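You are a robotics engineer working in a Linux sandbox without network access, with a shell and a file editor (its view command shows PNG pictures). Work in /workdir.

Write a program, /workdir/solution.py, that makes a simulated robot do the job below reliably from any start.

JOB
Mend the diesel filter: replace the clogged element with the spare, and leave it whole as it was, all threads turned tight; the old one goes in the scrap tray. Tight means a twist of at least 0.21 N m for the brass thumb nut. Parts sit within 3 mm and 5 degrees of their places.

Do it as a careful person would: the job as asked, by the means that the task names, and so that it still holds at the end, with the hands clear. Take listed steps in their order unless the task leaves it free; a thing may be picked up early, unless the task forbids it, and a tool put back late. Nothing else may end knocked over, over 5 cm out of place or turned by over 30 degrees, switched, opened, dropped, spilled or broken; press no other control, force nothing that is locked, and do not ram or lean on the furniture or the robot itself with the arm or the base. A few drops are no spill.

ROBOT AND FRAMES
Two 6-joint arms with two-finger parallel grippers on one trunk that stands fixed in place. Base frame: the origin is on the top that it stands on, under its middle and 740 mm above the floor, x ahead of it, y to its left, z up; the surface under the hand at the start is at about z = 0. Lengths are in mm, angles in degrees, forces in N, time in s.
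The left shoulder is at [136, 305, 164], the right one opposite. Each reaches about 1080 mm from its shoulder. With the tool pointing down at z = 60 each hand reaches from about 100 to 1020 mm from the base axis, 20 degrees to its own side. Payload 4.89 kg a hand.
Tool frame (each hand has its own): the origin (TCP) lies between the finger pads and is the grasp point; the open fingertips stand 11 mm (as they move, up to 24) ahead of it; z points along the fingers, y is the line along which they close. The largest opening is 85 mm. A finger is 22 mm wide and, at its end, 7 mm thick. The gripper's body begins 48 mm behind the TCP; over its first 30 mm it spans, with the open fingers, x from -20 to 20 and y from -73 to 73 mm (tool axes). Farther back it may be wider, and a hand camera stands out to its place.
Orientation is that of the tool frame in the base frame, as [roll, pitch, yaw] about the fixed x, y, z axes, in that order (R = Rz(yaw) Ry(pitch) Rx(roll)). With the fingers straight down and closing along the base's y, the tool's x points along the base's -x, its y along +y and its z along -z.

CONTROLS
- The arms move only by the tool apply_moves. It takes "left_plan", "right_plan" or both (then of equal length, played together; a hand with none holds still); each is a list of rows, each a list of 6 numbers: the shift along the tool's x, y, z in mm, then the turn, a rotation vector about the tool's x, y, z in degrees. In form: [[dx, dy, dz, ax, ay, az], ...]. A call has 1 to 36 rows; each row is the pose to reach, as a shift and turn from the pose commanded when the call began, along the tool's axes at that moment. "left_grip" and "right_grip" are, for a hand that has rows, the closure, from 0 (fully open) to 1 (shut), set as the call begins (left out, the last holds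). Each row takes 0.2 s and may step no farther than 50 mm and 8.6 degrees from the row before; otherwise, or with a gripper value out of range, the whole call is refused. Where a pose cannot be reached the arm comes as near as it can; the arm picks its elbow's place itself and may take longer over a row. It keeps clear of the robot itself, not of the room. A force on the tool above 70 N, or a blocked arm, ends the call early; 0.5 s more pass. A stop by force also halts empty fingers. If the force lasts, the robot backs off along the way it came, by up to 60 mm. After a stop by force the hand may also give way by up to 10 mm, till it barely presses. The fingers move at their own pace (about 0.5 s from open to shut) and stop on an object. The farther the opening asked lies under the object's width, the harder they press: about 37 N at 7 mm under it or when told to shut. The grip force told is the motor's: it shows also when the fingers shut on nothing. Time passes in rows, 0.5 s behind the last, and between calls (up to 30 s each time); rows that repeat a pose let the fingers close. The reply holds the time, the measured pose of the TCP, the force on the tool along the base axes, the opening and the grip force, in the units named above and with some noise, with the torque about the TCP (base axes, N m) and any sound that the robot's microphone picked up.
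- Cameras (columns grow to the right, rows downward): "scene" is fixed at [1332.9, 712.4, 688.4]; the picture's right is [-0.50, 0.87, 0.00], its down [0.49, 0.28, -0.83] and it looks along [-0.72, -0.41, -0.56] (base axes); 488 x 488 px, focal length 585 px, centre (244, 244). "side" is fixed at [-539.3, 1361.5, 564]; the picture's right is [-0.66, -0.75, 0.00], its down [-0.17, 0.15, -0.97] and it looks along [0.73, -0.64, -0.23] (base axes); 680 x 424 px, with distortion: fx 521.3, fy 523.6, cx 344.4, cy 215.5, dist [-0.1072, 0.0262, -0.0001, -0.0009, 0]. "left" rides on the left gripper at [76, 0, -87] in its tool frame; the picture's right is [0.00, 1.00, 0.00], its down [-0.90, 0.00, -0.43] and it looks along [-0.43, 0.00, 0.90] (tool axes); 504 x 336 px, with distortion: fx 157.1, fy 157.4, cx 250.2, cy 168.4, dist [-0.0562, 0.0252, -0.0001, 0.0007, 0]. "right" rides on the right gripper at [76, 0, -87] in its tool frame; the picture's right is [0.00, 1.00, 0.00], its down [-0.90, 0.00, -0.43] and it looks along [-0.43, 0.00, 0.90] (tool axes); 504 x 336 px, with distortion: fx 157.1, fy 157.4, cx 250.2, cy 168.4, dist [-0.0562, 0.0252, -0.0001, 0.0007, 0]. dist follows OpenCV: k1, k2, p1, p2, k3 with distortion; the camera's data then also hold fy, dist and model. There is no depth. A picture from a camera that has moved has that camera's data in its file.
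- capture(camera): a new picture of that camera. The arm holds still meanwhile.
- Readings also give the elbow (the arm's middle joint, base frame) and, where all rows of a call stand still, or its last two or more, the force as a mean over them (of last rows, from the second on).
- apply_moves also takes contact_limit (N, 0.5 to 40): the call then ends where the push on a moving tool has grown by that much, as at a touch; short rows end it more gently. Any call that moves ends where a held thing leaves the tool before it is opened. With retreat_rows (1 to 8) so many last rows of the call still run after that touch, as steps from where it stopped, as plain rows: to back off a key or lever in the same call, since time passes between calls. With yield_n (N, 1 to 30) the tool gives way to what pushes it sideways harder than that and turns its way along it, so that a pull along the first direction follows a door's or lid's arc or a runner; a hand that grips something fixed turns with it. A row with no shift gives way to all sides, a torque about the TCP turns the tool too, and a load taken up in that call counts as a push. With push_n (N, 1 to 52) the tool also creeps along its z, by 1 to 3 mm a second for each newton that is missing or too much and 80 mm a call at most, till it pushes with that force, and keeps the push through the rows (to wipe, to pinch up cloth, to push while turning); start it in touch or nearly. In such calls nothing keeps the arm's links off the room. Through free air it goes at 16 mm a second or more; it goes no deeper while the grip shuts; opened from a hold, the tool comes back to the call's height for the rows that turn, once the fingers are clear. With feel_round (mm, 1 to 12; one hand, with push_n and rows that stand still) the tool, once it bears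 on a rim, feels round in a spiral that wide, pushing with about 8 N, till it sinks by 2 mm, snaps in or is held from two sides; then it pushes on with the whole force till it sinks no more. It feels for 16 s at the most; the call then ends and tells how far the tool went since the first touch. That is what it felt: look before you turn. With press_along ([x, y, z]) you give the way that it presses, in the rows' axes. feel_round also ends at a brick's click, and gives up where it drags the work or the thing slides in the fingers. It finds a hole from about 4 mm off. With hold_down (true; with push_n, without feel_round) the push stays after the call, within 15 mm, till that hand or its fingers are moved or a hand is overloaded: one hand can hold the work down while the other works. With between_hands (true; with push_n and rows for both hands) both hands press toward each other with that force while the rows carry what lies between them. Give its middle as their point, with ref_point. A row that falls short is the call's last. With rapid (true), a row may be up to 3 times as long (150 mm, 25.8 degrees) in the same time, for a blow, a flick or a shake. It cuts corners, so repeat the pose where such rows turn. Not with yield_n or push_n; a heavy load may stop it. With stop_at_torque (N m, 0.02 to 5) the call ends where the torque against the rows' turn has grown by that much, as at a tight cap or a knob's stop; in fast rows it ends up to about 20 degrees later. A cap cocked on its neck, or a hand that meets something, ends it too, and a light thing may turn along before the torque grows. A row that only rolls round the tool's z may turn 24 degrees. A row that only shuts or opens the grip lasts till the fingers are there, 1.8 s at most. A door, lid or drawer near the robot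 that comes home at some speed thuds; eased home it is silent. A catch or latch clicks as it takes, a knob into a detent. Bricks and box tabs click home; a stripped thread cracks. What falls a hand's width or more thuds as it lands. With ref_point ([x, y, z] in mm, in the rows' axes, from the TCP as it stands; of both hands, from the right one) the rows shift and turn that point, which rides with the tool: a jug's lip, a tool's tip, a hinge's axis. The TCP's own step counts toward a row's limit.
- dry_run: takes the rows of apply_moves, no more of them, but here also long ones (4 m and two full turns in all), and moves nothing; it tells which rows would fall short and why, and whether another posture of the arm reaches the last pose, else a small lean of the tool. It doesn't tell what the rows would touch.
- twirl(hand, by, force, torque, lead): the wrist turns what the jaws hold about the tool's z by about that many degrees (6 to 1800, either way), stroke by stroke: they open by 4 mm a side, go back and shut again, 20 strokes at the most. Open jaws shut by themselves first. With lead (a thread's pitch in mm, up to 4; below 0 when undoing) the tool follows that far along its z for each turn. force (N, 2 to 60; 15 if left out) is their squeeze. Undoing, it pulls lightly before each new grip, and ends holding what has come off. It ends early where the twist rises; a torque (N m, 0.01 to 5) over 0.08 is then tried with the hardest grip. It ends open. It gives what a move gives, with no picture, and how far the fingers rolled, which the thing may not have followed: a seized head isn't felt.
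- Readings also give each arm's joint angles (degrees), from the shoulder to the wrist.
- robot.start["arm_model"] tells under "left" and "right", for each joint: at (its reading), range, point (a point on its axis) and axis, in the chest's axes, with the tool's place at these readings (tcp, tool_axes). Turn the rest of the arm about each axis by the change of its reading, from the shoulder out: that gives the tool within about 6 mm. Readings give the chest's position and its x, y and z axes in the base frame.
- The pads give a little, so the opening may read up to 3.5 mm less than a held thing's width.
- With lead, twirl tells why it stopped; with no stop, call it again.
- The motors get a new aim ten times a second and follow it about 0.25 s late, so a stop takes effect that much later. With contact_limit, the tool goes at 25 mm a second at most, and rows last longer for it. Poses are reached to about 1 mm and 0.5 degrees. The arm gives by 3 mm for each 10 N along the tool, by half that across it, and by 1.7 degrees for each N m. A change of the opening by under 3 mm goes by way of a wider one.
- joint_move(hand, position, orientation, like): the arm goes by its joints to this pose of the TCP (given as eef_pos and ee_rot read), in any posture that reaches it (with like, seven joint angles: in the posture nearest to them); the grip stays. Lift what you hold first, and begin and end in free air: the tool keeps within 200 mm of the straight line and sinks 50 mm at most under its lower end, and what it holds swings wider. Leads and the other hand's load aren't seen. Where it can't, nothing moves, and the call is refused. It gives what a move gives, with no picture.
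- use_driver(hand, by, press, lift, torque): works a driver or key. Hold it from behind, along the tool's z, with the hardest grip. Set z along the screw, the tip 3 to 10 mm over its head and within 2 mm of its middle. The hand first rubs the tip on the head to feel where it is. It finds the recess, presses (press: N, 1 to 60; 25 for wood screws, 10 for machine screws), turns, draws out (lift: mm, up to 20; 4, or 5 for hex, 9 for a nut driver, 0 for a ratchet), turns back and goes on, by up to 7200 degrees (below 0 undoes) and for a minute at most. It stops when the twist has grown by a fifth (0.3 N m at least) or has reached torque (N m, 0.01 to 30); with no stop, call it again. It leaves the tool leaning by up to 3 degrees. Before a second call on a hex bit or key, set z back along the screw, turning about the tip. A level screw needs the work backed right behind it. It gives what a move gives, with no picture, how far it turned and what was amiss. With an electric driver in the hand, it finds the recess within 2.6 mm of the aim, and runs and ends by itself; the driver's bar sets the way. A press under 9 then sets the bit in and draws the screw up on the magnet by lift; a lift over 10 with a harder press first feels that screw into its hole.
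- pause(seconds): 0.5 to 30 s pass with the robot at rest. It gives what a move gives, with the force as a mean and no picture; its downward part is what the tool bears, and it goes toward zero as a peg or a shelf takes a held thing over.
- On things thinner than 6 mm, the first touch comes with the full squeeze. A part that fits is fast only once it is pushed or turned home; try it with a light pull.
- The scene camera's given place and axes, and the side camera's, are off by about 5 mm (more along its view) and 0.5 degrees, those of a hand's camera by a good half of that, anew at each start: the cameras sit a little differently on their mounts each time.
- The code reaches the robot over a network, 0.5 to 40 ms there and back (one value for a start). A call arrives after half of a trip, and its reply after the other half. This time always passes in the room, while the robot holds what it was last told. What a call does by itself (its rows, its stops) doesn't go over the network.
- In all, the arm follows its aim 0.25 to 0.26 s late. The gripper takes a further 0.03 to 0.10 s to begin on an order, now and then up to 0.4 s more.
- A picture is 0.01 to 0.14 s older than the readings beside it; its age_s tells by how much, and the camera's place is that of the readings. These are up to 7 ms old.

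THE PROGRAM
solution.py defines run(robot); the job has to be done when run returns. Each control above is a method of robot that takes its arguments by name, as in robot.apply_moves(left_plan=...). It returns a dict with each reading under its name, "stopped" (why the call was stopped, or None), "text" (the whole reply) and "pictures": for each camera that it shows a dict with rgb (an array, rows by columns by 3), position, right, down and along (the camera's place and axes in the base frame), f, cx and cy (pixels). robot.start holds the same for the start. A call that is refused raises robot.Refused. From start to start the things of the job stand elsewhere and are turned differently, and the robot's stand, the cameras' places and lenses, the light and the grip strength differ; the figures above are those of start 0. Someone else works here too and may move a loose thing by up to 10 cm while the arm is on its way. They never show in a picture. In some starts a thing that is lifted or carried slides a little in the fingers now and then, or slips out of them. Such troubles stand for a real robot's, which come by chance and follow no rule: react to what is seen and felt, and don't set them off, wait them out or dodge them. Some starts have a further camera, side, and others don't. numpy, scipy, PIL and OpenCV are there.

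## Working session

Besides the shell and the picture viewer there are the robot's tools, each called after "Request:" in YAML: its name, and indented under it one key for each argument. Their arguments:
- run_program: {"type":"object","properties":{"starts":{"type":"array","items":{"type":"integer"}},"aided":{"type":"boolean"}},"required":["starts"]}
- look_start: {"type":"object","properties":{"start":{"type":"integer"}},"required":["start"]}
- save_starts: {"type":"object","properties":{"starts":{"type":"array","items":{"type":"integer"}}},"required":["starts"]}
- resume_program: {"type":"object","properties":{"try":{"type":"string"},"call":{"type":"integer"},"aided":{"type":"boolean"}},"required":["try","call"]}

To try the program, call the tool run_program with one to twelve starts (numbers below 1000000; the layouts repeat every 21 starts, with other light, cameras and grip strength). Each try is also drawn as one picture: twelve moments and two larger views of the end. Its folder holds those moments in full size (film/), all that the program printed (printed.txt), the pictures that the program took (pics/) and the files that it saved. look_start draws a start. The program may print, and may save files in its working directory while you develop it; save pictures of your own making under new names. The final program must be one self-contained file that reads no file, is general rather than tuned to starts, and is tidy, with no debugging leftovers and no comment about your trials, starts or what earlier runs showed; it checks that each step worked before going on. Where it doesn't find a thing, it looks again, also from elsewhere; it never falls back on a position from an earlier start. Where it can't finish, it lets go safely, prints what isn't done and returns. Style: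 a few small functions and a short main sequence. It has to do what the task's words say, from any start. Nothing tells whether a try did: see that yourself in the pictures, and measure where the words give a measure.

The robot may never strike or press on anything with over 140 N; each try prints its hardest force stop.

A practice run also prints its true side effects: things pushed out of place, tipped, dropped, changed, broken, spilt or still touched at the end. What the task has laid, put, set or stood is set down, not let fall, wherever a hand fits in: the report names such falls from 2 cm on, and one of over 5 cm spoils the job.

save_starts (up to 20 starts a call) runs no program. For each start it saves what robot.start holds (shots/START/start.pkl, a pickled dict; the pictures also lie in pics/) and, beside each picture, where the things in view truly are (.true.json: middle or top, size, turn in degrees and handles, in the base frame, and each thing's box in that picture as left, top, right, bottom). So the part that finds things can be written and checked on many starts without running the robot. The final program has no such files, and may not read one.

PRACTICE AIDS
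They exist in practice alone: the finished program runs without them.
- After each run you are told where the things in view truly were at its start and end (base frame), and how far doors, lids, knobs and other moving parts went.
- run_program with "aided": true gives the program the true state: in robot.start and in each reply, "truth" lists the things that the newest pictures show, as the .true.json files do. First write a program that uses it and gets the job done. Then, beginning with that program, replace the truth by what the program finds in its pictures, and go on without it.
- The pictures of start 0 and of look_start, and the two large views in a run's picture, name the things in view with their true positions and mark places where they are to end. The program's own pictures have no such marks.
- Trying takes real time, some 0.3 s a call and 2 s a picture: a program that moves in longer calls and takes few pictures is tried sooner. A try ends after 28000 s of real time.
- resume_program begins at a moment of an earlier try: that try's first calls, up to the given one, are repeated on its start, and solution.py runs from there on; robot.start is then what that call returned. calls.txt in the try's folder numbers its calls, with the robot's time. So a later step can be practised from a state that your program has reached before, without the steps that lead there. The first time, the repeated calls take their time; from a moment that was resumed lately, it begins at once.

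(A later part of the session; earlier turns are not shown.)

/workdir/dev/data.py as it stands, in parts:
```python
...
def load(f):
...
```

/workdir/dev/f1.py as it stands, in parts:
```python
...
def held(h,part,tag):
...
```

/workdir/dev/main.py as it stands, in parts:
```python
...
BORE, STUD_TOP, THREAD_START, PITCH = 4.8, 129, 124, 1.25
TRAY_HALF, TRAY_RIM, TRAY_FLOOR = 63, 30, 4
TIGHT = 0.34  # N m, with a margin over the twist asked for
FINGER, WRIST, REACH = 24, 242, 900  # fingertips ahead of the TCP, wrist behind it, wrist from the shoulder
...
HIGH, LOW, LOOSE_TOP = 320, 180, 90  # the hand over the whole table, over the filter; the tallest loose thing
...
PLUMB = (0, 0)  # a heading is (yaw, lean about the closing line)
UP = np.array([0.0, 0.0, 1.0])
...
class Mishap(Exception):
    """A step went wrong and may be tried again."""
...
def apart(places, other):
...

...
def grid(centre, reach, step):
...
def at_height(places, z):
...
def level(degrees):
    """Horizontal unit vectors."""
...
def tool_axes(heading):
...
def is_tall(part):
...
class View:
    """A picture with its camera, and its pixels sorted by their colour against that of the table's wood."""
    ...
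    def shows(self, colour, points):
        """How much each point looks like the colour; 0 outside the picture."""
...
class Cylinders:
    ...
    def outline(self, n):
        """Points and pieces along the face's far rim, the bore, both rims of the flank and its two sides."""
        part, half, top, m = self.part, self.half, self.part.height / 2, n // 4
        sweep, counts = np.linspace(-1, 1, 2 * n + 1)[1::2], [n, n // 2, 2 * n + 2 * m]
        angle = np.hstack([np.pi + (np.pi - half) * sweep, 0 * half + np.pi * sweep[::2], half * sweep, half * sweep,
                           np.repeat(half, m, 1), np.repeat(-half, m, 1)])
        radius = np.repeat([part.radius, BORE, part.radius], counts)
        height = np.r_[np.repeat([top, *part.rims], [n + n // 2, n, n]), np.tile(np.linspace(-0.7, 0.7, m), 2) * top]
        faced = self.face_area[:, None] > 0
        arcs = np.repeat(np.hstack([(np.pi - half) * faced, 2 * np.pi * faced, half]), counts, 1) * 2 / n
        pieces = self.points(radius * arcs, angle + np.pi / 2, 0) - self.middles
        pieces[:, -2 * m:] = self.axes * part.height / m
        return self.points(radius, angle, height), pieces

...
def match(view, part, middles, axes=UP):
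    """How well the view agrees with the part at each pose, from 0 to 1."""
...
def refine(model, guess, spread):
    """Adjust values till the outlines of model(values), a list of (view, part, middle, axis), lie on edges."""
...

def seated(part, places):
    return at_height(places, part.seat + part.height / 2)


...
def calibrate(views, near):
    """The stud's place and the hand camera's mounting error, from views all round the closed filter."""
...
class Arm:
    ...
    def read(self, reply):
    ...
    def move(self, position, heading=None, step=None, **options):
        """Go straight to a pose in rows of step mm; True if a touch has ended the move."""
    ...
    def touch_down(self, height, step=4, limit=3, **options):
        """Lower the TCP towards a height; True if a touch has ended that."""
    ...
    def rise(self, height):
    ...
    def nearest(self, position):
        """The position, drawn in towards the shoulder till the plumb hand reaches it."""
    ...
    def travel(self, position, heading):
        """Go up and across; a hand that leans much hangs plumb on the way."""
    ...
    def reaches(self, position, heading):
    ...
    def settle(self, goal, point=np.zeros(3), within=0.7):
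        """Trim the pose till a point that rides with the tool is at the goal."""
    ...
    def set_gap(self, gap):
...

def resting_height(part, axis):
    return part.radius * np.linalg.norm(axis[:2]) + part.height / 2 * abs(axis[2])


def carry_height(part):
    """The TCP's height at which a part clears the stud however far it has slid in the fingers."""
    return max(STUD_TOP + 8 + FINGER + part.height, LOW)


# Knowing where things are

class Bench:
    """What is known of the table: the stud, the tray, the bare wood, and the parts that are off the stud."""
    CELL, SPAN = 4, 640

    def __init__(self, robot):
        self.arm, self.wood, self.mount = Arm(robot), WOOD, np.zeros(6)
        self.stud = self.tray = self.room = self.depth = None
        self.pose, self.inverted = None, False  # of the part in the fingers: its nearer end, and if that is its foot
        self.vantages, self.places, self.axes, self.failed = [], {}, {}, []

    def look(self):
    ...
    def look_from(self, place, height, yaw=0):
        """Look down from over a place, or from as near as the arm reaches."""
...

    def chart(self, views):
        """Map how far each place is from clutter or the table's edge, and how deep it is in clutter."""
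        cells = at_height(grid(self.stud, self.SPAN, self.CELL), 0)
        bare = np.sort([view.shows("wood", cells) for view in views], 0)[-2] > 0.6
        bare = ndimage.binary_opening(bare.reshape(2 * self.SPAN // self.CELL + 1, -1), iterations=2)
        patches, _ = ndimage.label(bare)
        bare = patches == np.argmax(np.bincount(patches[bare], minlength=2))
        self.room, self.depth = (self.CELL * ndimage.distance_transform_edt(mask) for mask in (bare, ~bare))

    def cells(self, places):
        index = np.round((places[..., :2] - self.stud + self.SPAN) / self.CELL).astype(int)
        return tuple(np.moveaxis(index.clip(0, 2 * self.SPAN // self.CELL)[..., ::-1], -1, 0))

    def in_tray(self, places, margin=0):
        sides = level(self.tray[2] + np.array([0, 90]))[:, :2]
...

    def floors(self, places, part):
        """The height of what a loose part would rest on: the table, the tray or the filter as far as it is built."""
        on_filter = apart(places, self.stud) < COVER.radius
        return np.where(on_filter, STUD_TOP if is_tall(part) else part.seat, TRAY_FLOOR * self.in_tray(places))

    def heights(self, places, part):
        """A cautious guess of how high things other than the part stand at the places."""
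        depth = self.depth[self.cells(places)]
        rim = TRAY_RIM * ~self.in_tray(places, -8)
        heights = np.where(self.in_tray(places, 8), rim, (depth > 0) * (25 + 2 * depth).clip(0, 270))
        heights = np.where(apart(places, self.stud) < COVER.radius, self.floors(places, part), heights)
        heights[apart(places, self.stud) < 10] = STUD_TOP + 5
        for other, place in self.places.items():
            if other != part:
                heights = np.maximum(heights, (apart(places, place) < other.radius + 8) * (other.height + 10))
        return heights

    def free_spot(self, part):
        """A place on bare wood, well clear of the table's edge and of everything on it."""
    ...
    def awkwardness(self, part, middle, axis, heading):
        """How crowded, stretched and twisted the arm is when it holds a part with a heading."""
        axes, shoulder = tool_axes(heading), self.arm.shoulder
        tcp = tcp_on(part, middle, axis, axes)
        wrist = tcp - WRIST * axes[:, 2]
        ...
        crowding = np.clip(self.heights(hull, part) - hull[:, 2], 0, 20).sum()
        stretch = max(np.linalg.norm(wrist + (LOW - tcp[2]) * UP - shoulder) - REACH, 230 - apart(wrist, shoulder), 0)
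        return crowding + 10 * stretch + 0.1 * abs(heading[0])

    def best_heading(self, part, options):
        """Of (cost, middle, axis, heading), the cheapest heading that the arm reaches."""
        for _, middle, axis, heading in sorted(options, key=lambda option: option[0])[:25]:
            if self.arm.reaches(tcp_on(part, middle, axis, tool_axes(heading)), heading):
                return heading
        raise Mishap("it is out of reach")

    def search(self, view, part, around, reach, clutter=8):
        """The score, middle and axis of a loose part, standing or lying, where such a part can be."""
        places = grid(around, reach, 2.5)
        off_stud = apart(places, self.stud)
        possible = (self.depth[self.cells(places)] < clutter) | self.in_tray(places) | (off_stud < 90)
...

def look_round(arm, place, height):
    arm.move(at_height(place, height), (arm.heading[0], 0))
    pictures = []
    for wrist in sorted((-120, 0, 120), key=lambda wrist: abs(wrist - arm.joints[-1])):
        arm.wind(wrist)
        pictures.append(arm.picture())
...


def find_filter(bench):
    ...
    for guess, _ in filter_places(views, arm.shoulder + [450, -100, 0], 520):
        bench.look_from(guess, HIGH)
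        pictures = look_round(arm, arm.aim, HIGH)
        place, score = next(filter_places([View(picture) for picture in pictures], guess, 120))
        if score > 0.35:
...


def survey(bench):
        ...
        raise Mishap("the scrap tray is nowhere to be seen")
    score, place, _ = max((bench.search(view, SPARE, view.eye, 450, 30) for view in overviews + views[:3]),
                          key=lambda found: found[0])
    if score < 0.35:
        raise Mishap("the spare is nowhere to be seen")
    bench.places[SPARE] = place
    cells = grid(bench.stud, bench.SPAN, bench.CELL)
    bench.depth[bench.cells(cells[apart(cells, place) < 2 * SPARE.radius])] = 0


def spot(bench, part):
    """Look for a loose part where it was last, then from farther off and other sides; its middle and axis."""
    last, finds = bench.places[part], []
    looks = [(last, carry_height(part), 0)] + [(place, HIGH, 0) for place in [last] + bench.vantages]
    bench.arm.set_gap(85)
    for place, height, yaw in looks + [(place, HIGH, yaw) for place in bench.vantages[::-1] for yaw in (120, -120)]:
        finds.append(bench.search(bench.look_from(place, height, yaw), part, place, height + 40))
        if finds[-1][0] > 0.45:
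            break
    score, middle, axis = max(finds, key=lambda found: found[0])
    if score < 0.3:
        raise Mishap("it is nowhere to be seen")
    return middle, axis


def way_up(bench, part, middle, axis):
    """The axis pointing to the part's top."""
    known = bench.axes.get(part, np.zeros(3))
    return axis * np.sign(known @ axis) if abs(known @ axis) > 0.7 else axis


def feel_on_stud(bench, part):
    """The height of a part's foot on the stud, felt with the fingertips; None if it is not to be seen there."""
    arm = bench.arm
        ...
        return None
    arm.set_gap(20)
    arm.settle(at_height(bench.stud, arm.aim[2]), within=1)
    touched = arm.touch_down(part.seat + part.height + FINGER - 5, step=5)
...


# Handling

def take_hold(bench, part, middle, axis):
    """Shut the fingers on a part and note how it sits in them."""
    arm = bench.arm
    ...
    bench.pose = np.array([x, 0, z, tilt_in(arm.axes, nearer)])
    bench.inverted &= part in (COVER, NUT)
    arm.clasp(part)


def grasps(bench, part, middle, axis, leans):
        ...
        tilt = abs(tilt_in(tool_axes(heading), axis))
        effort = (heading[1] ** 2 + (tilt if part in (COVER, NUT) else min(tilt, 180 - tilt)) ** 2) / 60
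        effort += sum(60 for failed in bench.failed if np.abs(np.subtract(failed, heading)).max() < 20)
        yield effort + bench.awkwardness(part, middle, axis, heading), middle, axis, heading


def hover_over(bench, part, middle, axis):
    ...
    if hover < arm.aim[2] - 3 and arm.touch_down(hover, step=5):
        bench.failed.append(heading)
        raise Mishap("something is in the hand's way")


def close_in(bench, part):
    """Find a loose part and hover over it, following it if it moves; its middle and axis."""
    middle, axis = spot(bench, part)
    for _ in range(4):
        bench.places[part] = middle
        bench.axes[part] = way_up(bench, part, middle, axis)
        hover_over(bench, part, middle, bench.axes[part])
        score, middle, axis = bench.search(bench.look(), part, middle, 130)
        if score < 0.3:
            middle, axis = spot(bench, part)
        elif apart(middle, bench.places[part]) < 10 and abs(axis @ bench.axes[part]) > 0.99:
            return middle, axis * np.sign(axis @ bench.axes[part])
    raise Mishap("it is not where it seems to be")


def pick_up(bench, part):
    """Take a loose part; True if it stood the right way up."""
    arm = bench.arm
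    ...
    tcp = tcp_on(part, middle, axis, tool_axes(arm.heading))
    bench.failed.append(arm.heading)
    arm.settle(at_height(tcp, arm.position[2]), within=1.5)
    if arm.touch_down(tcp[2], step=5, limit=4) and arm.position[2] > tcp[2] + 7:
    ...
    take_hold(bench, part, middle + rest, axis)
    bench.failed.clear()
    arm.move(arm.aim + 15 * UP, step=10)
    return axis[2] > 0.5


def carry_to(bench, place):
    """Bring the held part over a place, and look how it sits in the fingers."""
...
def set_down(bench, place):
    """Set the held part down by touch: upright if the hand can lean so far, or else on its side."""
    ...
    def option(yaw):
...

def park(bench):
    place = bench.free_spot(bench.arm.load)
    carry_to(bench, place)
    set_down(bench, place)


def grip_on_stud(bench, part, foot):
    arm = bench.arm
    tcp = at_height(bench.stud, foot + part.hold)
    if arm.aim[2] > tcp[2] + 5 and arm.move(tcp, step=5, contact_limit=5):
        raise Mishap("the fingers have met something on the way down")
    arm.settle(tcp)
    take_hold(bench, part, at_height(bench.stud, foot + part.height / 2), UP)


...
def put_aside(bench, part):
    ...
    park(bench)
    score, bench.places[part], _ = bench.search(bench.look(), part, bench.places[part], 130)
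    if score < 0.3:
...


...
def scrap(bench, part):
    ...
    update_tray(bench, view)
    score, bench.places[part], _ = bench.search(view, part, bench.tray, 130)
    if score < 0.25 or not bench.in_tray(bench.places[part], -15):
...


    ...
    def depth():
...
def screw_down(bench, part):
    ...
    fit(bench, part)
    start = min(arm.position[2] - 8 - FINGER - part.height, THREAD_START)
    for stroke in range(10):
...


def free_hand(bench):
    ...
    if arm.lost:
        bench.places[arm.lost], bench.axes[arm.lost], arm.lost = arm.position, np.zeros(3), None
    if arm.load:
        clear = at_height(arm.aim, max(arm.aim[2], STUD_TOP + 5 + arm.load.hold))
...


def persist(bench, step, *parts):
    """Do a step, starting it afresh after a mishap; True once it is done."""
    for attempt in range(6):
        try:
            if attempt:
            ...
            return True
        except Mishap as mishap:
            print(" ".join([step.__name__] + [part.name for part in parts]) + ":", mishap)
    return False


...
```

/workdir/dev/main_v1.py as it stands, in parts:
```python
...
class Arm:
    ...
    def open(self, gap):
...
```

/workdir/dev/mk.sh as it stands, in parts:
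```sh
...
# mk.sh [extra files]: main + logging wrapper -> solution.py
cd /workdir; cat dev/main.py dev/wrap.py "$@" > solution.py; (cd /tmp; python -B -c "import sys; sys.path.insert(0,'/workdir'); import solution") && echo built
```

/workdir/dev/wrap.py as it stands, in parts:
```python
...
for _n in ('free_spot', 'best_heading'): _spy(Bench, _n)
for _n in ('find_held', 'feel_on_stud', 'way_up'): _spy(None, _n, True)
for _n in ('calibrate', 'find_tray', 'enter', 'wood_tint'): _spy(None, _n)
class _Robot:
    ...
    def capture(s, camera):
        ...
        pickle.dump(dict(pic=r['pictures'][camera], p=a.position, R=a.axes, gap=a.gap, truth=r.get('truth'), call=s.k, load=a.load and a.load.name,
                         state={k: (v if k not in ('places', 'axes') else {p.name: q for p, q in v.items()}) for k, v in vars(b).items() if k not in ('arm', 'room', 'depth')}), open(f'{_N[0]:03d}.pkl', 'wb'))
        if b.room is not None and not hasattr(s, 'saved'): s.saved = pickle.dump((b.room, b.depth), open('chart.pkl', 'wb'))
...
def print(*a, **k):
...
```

```bash
cd /workdir; cat > dev/ed.py <<'EOF'
"""tiny patch helper: sub(old,new), fn(name,newtext) on dev/main.py"""
import re
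P='/workdir/dev/main.py'
S=[open(P).read()]
def sub(old,new,n=1):
    assert S[0].count(old)==n,(S[0].count(old),old); S[0]=S[0].replace(old,new)
def fn(name,new):
    m=re.search(r'^( *)(def|class) '+name+r'\b.*?(?=\n\n+\1?(def |class |# )|\Z)',S[0],re.S|re.M); assert m,name
    ind=m.group(1); start=m.start()
    e=re.compile(r'\n\n+(?= {0,%d}(def |class |# ))'%len(ind)).search(S[0],start)
    end=e.start() if e else len(S[0].rstrip())
    if new.strip(): S[0]=S[0][:start]+new.strip('\n')+S[0][end:]
    else: S[0]=S[0][:start]+S[0][e.end():]
def save(): open(P,'w').write(S[0])
EOF
python - <<'EOF'
import sys; sys.path.insert(0,'dev')
from ed import *
a=S[0].index('# rims:'); b=S[0].index('TRAY_HALF, TRAY_RIM')
S[0]=S[0][:a]+'''# cap: the thickness of an end cap. face, flank: colours. hold: the TCP over the foot when held. seat: the foot's
# height in the whole filter. mouth: how far over the foot the stud meets the bore; under the nut's foot is a boss.
Part = namedtuple("Part", "name radius height cap face flank hold seat mouth")
NUT = Part("thumb nut", 15.7, 10.4, 0, "yellow", "yellow", 22.4, 120.6, -4.6)
COVER = Part("cover", 29, 80, 0, "red", "red", 70, 35, 77)
RING = Part("pressure ring", 17.1, 11.7, 0, "blue", "blue", 26, 99, 0)
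CLOGGED = Part("clogged element", 22, 64, 0, "dark", "dark", 57, 35, 0)
SPARE = Part("spare element", 22, 64, 4, "grey", "yellow", 57, 35, 0)
ONE_WAY_UP = (NUT, COVER)
BORE, STUD_TOP, THREAD_START, PITCH = 4.8, 129, 128.6, 1.25
'''+S[0][b:]
sub('''np.repeat([top, *part.rims], [n + n // 2, n, n]), np.tile(np.linspace(-0.7, 0.7, m), 2) * top]''',
    '''np.repeat([top, top - part.cap, part.cap - top], [n + n // 2, n, n]),
                       np.tile(np.linspace(-0.7, 0.7, m), 2) * top]''')
sub('''def seated(part, places):''','''def best_pose(views, part, middles, axes):
    """The score, middle and axis of the pose that most views agree on, shifted and turned till it fits."""
    def scores(middles, axes):
        return np.sort([match(view, part, middles, axes) for view in views], 0)[-3:].mean(0)

    def placed(change):
        return middles[best] + [*change[:2], 0], Rotation.from_rotvec(change[2] * UP, degrees=True).apply(axes[best])

    best = np.argmax(scores(middles, axes) * (0.9 + 0.1 * np.abs(axes[:, 2])))
    middle, axis = placed(refine(lambda change: [(view, part, *placed(change)) for view in views], [0, 0, 0], [5, 5, 10]))
    return scores(middle[None], axis)[0], middle, axis


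def seated(part, places):''')
fn('tcp_on','''
def resting_height(part, axis):
    """The height of a part's middle over what it rests on."""
    boss = max(-part.mouth, 0) * (axis[2] > 0.5)
    return part.radius * np.linalg.norm(axis[:2]) + part.height / 2 * abs(axis[2]) + boss


def tcp_on(part, middle, axis, axes):
    """Where the TCP goes to hold a part by its nearer end, with the fingertips clear of what it rests on."""
    pad, nearer = 8 if is_tall(part) else 18, axis if axis @ axes[:, 2] < 0 else -axis
    tcp = middle + nearer * (part.hold - pad - part.height / 2) - pad * axes[:, 2]
    tips = tcp[2] + FINGER * axes[2, 2] - 11 * abs(axes[2, 0])
    return tcp + UP * max(middle[2] - resting_height(part, axis) + 1.5 - tips, 0)
''')
sub('''def resting_height(part, axis):
    return part.radius * np.linalg.norm(axis[:2]) + part.height / 2 * abs(axis[2])


''','')
sub('self.stud = self.tray = self.room = self.depth = None','self.stud = self.tray = self.room = self.skyline = None')
sub('self.vantages, self.places, self.axes, self.failed = [], {}, {}, []','self.places, self.axes, self.unsure = {}, {}, set()  # unsure: parts that may be the wrong way up\n        self.vantages, self.failed = [], []')
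fn('chart','''
    def chart(self, views):
        """Map the room on the bare wood, and the height from which wood is seen past things; off the table, -1."""
        def clear(height):
            witnesses = sum(view.shows("wood", at_height(cells, height)) > 0.6 for view in views)
            return ndimage.binary_opening(witnesses.reshape(2 * self.SPAN // self.CELL + 1, -1) > 1, iterations=2)

        cells = grid(self.stud, self.SPAN, self.CELL)
        patches, _ = ndimage.label(clear(0))
        bare = patches == np.argmax(np.bincount(patches[patches > 0], minlength=2))
        table = cv2.fillConvexPoly(np.zeros(bare.shape), cv2.convexHull(np.argwhere(bare)[:, ::-1]), 1)
        skyline = np.min([np.where(clear(height), height, 280) for height in range(20, 200, 20)], 0)
        self.room, self.skyline = self.CELL * ndimage.distance_transform_edt(bare), np.where(table, skyline * ~bare, -1)
''')
fn('floors','''
    def floors(self, places, part):
        """The height of what a loose part would rest on: the table, the tray or the filter as far as it is built."""
        built = STUD_TOP if is_tall(part) else part.seat + part.mouth
        return np.where(apart(places, self.stud) < COVER.radius, built, TRAY_FLOOR * self.in_tray(places))
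''')
sub('''        depth = self.depth[self.cells(places)]
        rim = TRAY_RIM * ~self.in_tray(places, -8)
        heights = np.where(self.in_tray(places, 8), rim, (depth > 0) * (25 + 2 * depth).clip(0, 270))
''','''        rim = TRAY_RIM * ~self.in_tray(places, -8)
        heights = np.where(self.in_tray(places, 8), rim, self.skyline[self.cells(places)])
''')
sub('230 - apart(wrist, shoulder), 0)','310 - apart(wrist, shoulder), 0)')
fn('best_heading','''
    def best_heading(self, part, options):
        """Of (cost, middle, axis, heading), the cheapest heading that the arm reaches; those that failed cost more."""
        def cost(option):
            return option[0] + sum(60 for failed in self.failed if np.abs(np.subtract(failed, option[3])).max() < 20)

        for _, middle, axis, heading in sorted(options, key=cost)[:25]:
            if self.arm.reaches(tcp_on(part, middle, axis, tool_axes(heading)), heading):
                return heading
        raise Mishap("it is out of reach")
''')
fn('search','''
    def search(self, views, part, around, reach, skyline=20):
        """The score, middle and axis of a loose part, standing or lying, where such a part can be."""
        places = grid(around, reach, 2.5)
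        off_stud, highest = apart(places, self.stud), self.skyline[self.cells(places)]
        possible = (highest >= 0) & (highest <= skyline) | self.in_tray(places) | (off_stud < 90)
        floors = at_height(places, self.floors(places, part))[possible & (off_stud > (45 if is_tall(part) else 8))]
        if not len(floors):
            return 0, at_height(around, 0), UP
        upright = -UP if self.axes.get(part, UP)[2] < -0.5 else UP
        lying, ways = floors + part.radius * UP, level(np.arange(0, 180, 12))
        lying = lying[np.argsort(-sum(view.shows(part.flank, lying) for view in views))[:3000]]
        middles = np.vstack([floors + resting_height(part, upright) * UP, np.repeat(lying, len(ways), 0)])
        axes = np.vstack([np.tile(upright, (len(floors), 1)), np.tile(ways, (len(lying), 1))])
        return best_pose(views, part, middles, axes)
''')
sub('''def look_round(arm, place, height):
    arm.move(at_height(place, height), (arm.heading[0], 0))
''','''def look_round(arm, place, height):
    """Three pictures from round a place, or from as near as the arm reaches."""
    arm.travel(arm.nearest(at_height(place, height)), (arm.heading[0], 0))
''')
sub('''        bench.look_from(guess, HIGH)
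        pictures = look_round(arm, arm.aim, HIGH)
''','''        pictures = look_round(arm, guess, HIGH)
''')
sub('''    score, place, _ = max((bench.search(view, SPARE, view.eye, 450, 30) for view in overviews + views[:3]),
                          key=lambda found: found[0])
    if score < 0.35:''','''    score, place, _ = bench.search(overviews + views[:3], SPARE, bench.vantages[1], 500, skyline=120)
    if score < 0.3:''')
sub('''    bench.depth[bench.cells(cells[apart(cells, place) < 2 * SPARE.radius])] = 0
''','''    bench.skyline[bench.cells(cells[(apart(cells, place) < 2 * SPARE.radius) | bench.in_tray(cells, 15)])] = 0
''')
fn('spot','''
def spot(bench, part):
    """Look for a loose part where it was last, then from all sides and from farther off; its middle and axis."""
    def search_round(place, height, reach):
        views = [View(picture, bench.wood, bench.mount) for picture in look_round(bench.arm, place, height)]
        return bench.search(views, part, place, reach)

    last, finds = bench.places[part], []
    bench.arm.set_gap(85)
    if part in bench.axes:
        score, middle, axis = bench.search([bench.look_from(last, carry_height(part))], part, last, 130)
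        if score > 0.45 and abs(axis @ bench.axes[part]) > 0.9:
            return middle, axis
    for place in [last] + bench.vantages:
        score, middle, _ = search_round(place, HIGH, 330)
        finds.append(search_round(middle, carry_height(part), 60) if score > 0.15 else (score, middle, UP))
        if finds[-1][0] > 0.42:
            break
    score, middle, axis = max(finds, key=lambda found: found[0])
    if score < 0.25:
        raise Mishap("it is nowhere to be seen")
    return middle, axis
''')
fn('way_up','''
def feel_top(arm, place, lowest):
    """The height of the face round a part's bore, felt with the fingertips; None if it is not above lowest."""
    arm.set_gap(23)
    arm.settle(at_height(place, arm.position[2]), within=1)
    top = arm.position[2] - FINGER if arm.touch_down(lowest + FINGER, step=5) else None
    arm.rise(arm.aim[2] + 10)
    return top
'''.replace('''    top = arm.position[2] - FINGER if arm.touch_down(lowest + FINGER, step=5) else None
    arm.rise(arm.aim[2] + 10)
    return top''','''    touched, top = arm.touch_down(lowest + FINGER, step=5), arm.position[2] - FINGER
    arm.rise(arm.aim[2] + 10)
    return top if touched else None'''))
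a=S[0].index('    arm.set_gap(20)\n'); b=S[0].index('\n\n\n# Handling')
S[0]=S[0][:a]+'''    top = feel_top(arm, bench.stud, part.seat + part.height - 5)
    return top and top - part.height'''+S[0][b:]
sub('bench.inverted &= part in (COVER, NUT)','bench.inverted &= part in ONE_WAY_UP')
sub('tilt if part in (COVER, NUT) else','tilt if part in ONE_WAY_UP else')
sub('''        effort += sum(60 for failed in bench.failed if np.abs(np.subtract(failed, heading)).max() < 20)
''','')
sub('''        bench.failed.append(heading)
''','')
fn('close_in','''
def close_in(bench, part):
    """Find a loose part and hover over it, following it if it moves; its middle and its axis, from foot to top."""
    for _ in range(4):
        middle, axis = spot(bench, part)
        agreement = axis @ bench.axes.get(part, np.zeros(3))
        if abs(agreement) < 0.7 and part in ONE_WAY_UP:
            bench.unsure.add(part)
        bench.places[part], bench.axes[part] = middle, -axis if agreement < -0.7 else axis
        hover_over(bench, part, middle, bench.axes[part])
        middles = at_height(grid(middle, 21, 1.5), middle[2])
        score, middle, axis = best_pose([bench.look()], part, middles, np.tile(bench.axes[part], (len(middles), 1)))
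        if score > 0.3 and apart(middle, bench.places[part]) < 8:
            return middle, axis
    raise Mishap("it is not where it seems to be")
''')
sub('''    bench.failed.append(arm.heading)
''','')
sub('''    bench.failed.clear()
''','')
sub('''    """Take a loose part; True if it stood the right way up."""''','''    """Take a loose part; True if it is known to have stood the right way up."""''')
sub('''    return axis[2] > 0.5
''','''    return axis[2] > 0.5 and part not in bench.unsure
''')
fn('park','''
def park(bench):
    """Set the held part down on a free spot; if it may be upside down, feel whether its top is there."""
    arm, part = bench.arm, bench.arm.load
    place = bench.free_spot(part)
    carry_to(bench, place)
    set_down(bench, place)
    if part in bench.unsure and abs(bench.axes[part][2]) > 0.5:
        top = resting_height(part, UP) + part.height / 2
        bench.look_from(place, LOW)
        arm.move(at_height(place, max(top + FINGER + 20, LOOSE_TOP + FINGER)))
        bench.axes[part] = UP if (feel_top(arm, place, top - 8) or 0) > top - 2.3 else -UP
        bench.unsure.remove(part)
'''.replace("        bench.look_from(place, LOW)\n","        arm.travel(at_height(place, LOW), PLUMB)\n"))
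sub("bench.search(bench.look(), part, bench.places[part], 130)","bench.search([bench.look()], part, bench.places[part], 130)")
sub("bench.search(view, part, bench.tray, 130)","bench.search([view], part, bench.tray, 130)")
sub("arm.position[2] - 8 - FINGER - part.height, THREAD_START)","arm.position[2] - 10 - FINGER - part.height, THREAD_START)")
sub('''        bench.places[arm.lost], bench.axes[arm.lost], arm.lost = arm.position, np.zeros(3), None
''','''        bench.axes.pop(arm.lost, None)
        bench.places[arm.lost], arm.lost = arm.position, None
''')
sub('''    bench.places[SPARE] = place
''','''    bench.places[SPARE], bench.axes[SPARE] = place, UP
''')
sub('''    for attempt in range(6):
        try:''','''    bench.failed.clear()
    for attempt in range(6):
        try:''')
sub('''        except Mishap as mishap:
''','''        except Mishap as mishap:
            bench.failed.append(bench.arm.heading)
''')
save()
s=open('dev/wrap.py').read().replace("'way_up'","'spot'").replace("'room', 'depth'","'room', 'skyline', 'unsure'").replace('b.depth','b.skyline')
open('dev/wrap.py','w').write(s)
EOF
cat > dev/off.py <<'EOF'
import sys,pickle,glob,time,importlib.util,numpy as np,cv2
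spec=importlib.util.spec_from_file_location('M','/workdir/dev/main.py'); M=importlib.util.module_from_spec(spec); spec.loader.exec_module(M)
def L(d,n):
    x=pickle.load(open(f'/workdir/runs/{d}/{n:03d}.pkl','rb')); t=x['truth'] or []
    x['T']={o['name']:o for o in (t['things'] if isinstance(t,dict) else t)}; return x
def bench_of(d):
    b=M.Bench.__new__(M.Bench); st=L(d,12)['state']; b.__dict__.update(st); b.places={}; b.axes={}
    b.views=[M.View(L(d,n)['pic'],b.wood,b.mount) for n in range(4,12)]; b.chart(b.views); return b
def V(b,d,n): return M.View(L(d,n)['pic'],b.wood,b.mount)
EOF
cat > /tmp/t.py <<'EOF'
import sys; sys.path.insert(0,'/workdir/dev')
from off import *
ims=[]
for d in ['014_start%d'%s for s in (0,1,5,6,9,11,12,16)]:
    t=time.time(); b=bench_of(d); t1=time.time()-t
    stud,mount=M.calibrate([M.View(L(d,n)['pic'],b.wood) for n in range(4,10)],b.stud+3)
    t=time.time(); r=b.search(b.views[:3]+b.views[6:],M.SPARE,b.vantages[1],500,120)
    print(d,'%.1f %.1f'%(t1,time.time()-t),stud.round(1),(mount-b.mount).round(1),round(r[0],2),(r[1]-L(d,11)['T']['spare']['centre']).round(1),r[2].round(1))
    im=cv2.applyColorMap((b.skyline.clip(0)*255/280).astype(np.uint8),cv2.COLORMAP_JET); im[b.skyline<0]=128; im[b.skyline==0]=255
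    ims.append(cv2.resize(im[::-1][90:270,:245],None,fx=1.5,fy=1.5,interpolation=0))
cv2.imwrite('/tmp/m.png',np.vstack([np.hstack(ims[:4]),np.hstack(ims[4:])]))
EOF
python /tmp/t.py
```

```text
014_start0 0.6 1.4 [829.8 319.6] [ 0.   0.2  0.2  0.  -0.   0. ] 0.49 [-0.2 -0.3  0. ] [0. 0. 1.]
014_start1 0.3 1.3 [829.8 320.3] [-0.   0.3  0.1  0.1  0.  -0. ] 0.44 [-0.5  0.8  0. ] [0. 0. 1.]
014_start5 0.3 1.1 [830.2 320.1] [ 0.1  0.1  0.1  0.  -0.  -0. ] 0.57 [ 1.6 -1.1  0. ] [0. 0. 1.]
014_start6 0.3 1.2 [829.8 320.4] [ 0.   0.2  0.2  0.  -0.  -0. ] 0.56 [-0.2  1.1  0. ] [0. 0. 1.]
014_start9 0.3 1.2 [829.9 320.3] [ 0.1  0.2  0.2  0.  -0.   0. ] 0.51 [1.1 1.1 0. ] [0. 0. 1.]
014_start11 0.3 1.2 [829.9 320.4] [-0.   0.2  0.2  0.   0.  -0. ] 0.52 [ 0.5 -1.3  0. ] [0. 0. 1.]
014_start12 0.3 1.2 [830.  319.7] [-0.   0.1  0.1  0.   0.   0. ] 0.51 [0.8 0.5 0. ] [0. 0. 1.]
014_start16 0.3 1.2 [829.9 320.3] [ 0.   0.1  0.2  0.  -0.  -0. ] 0.52 [-0.2  1.1  0. ] [0. 0. 1.]
```

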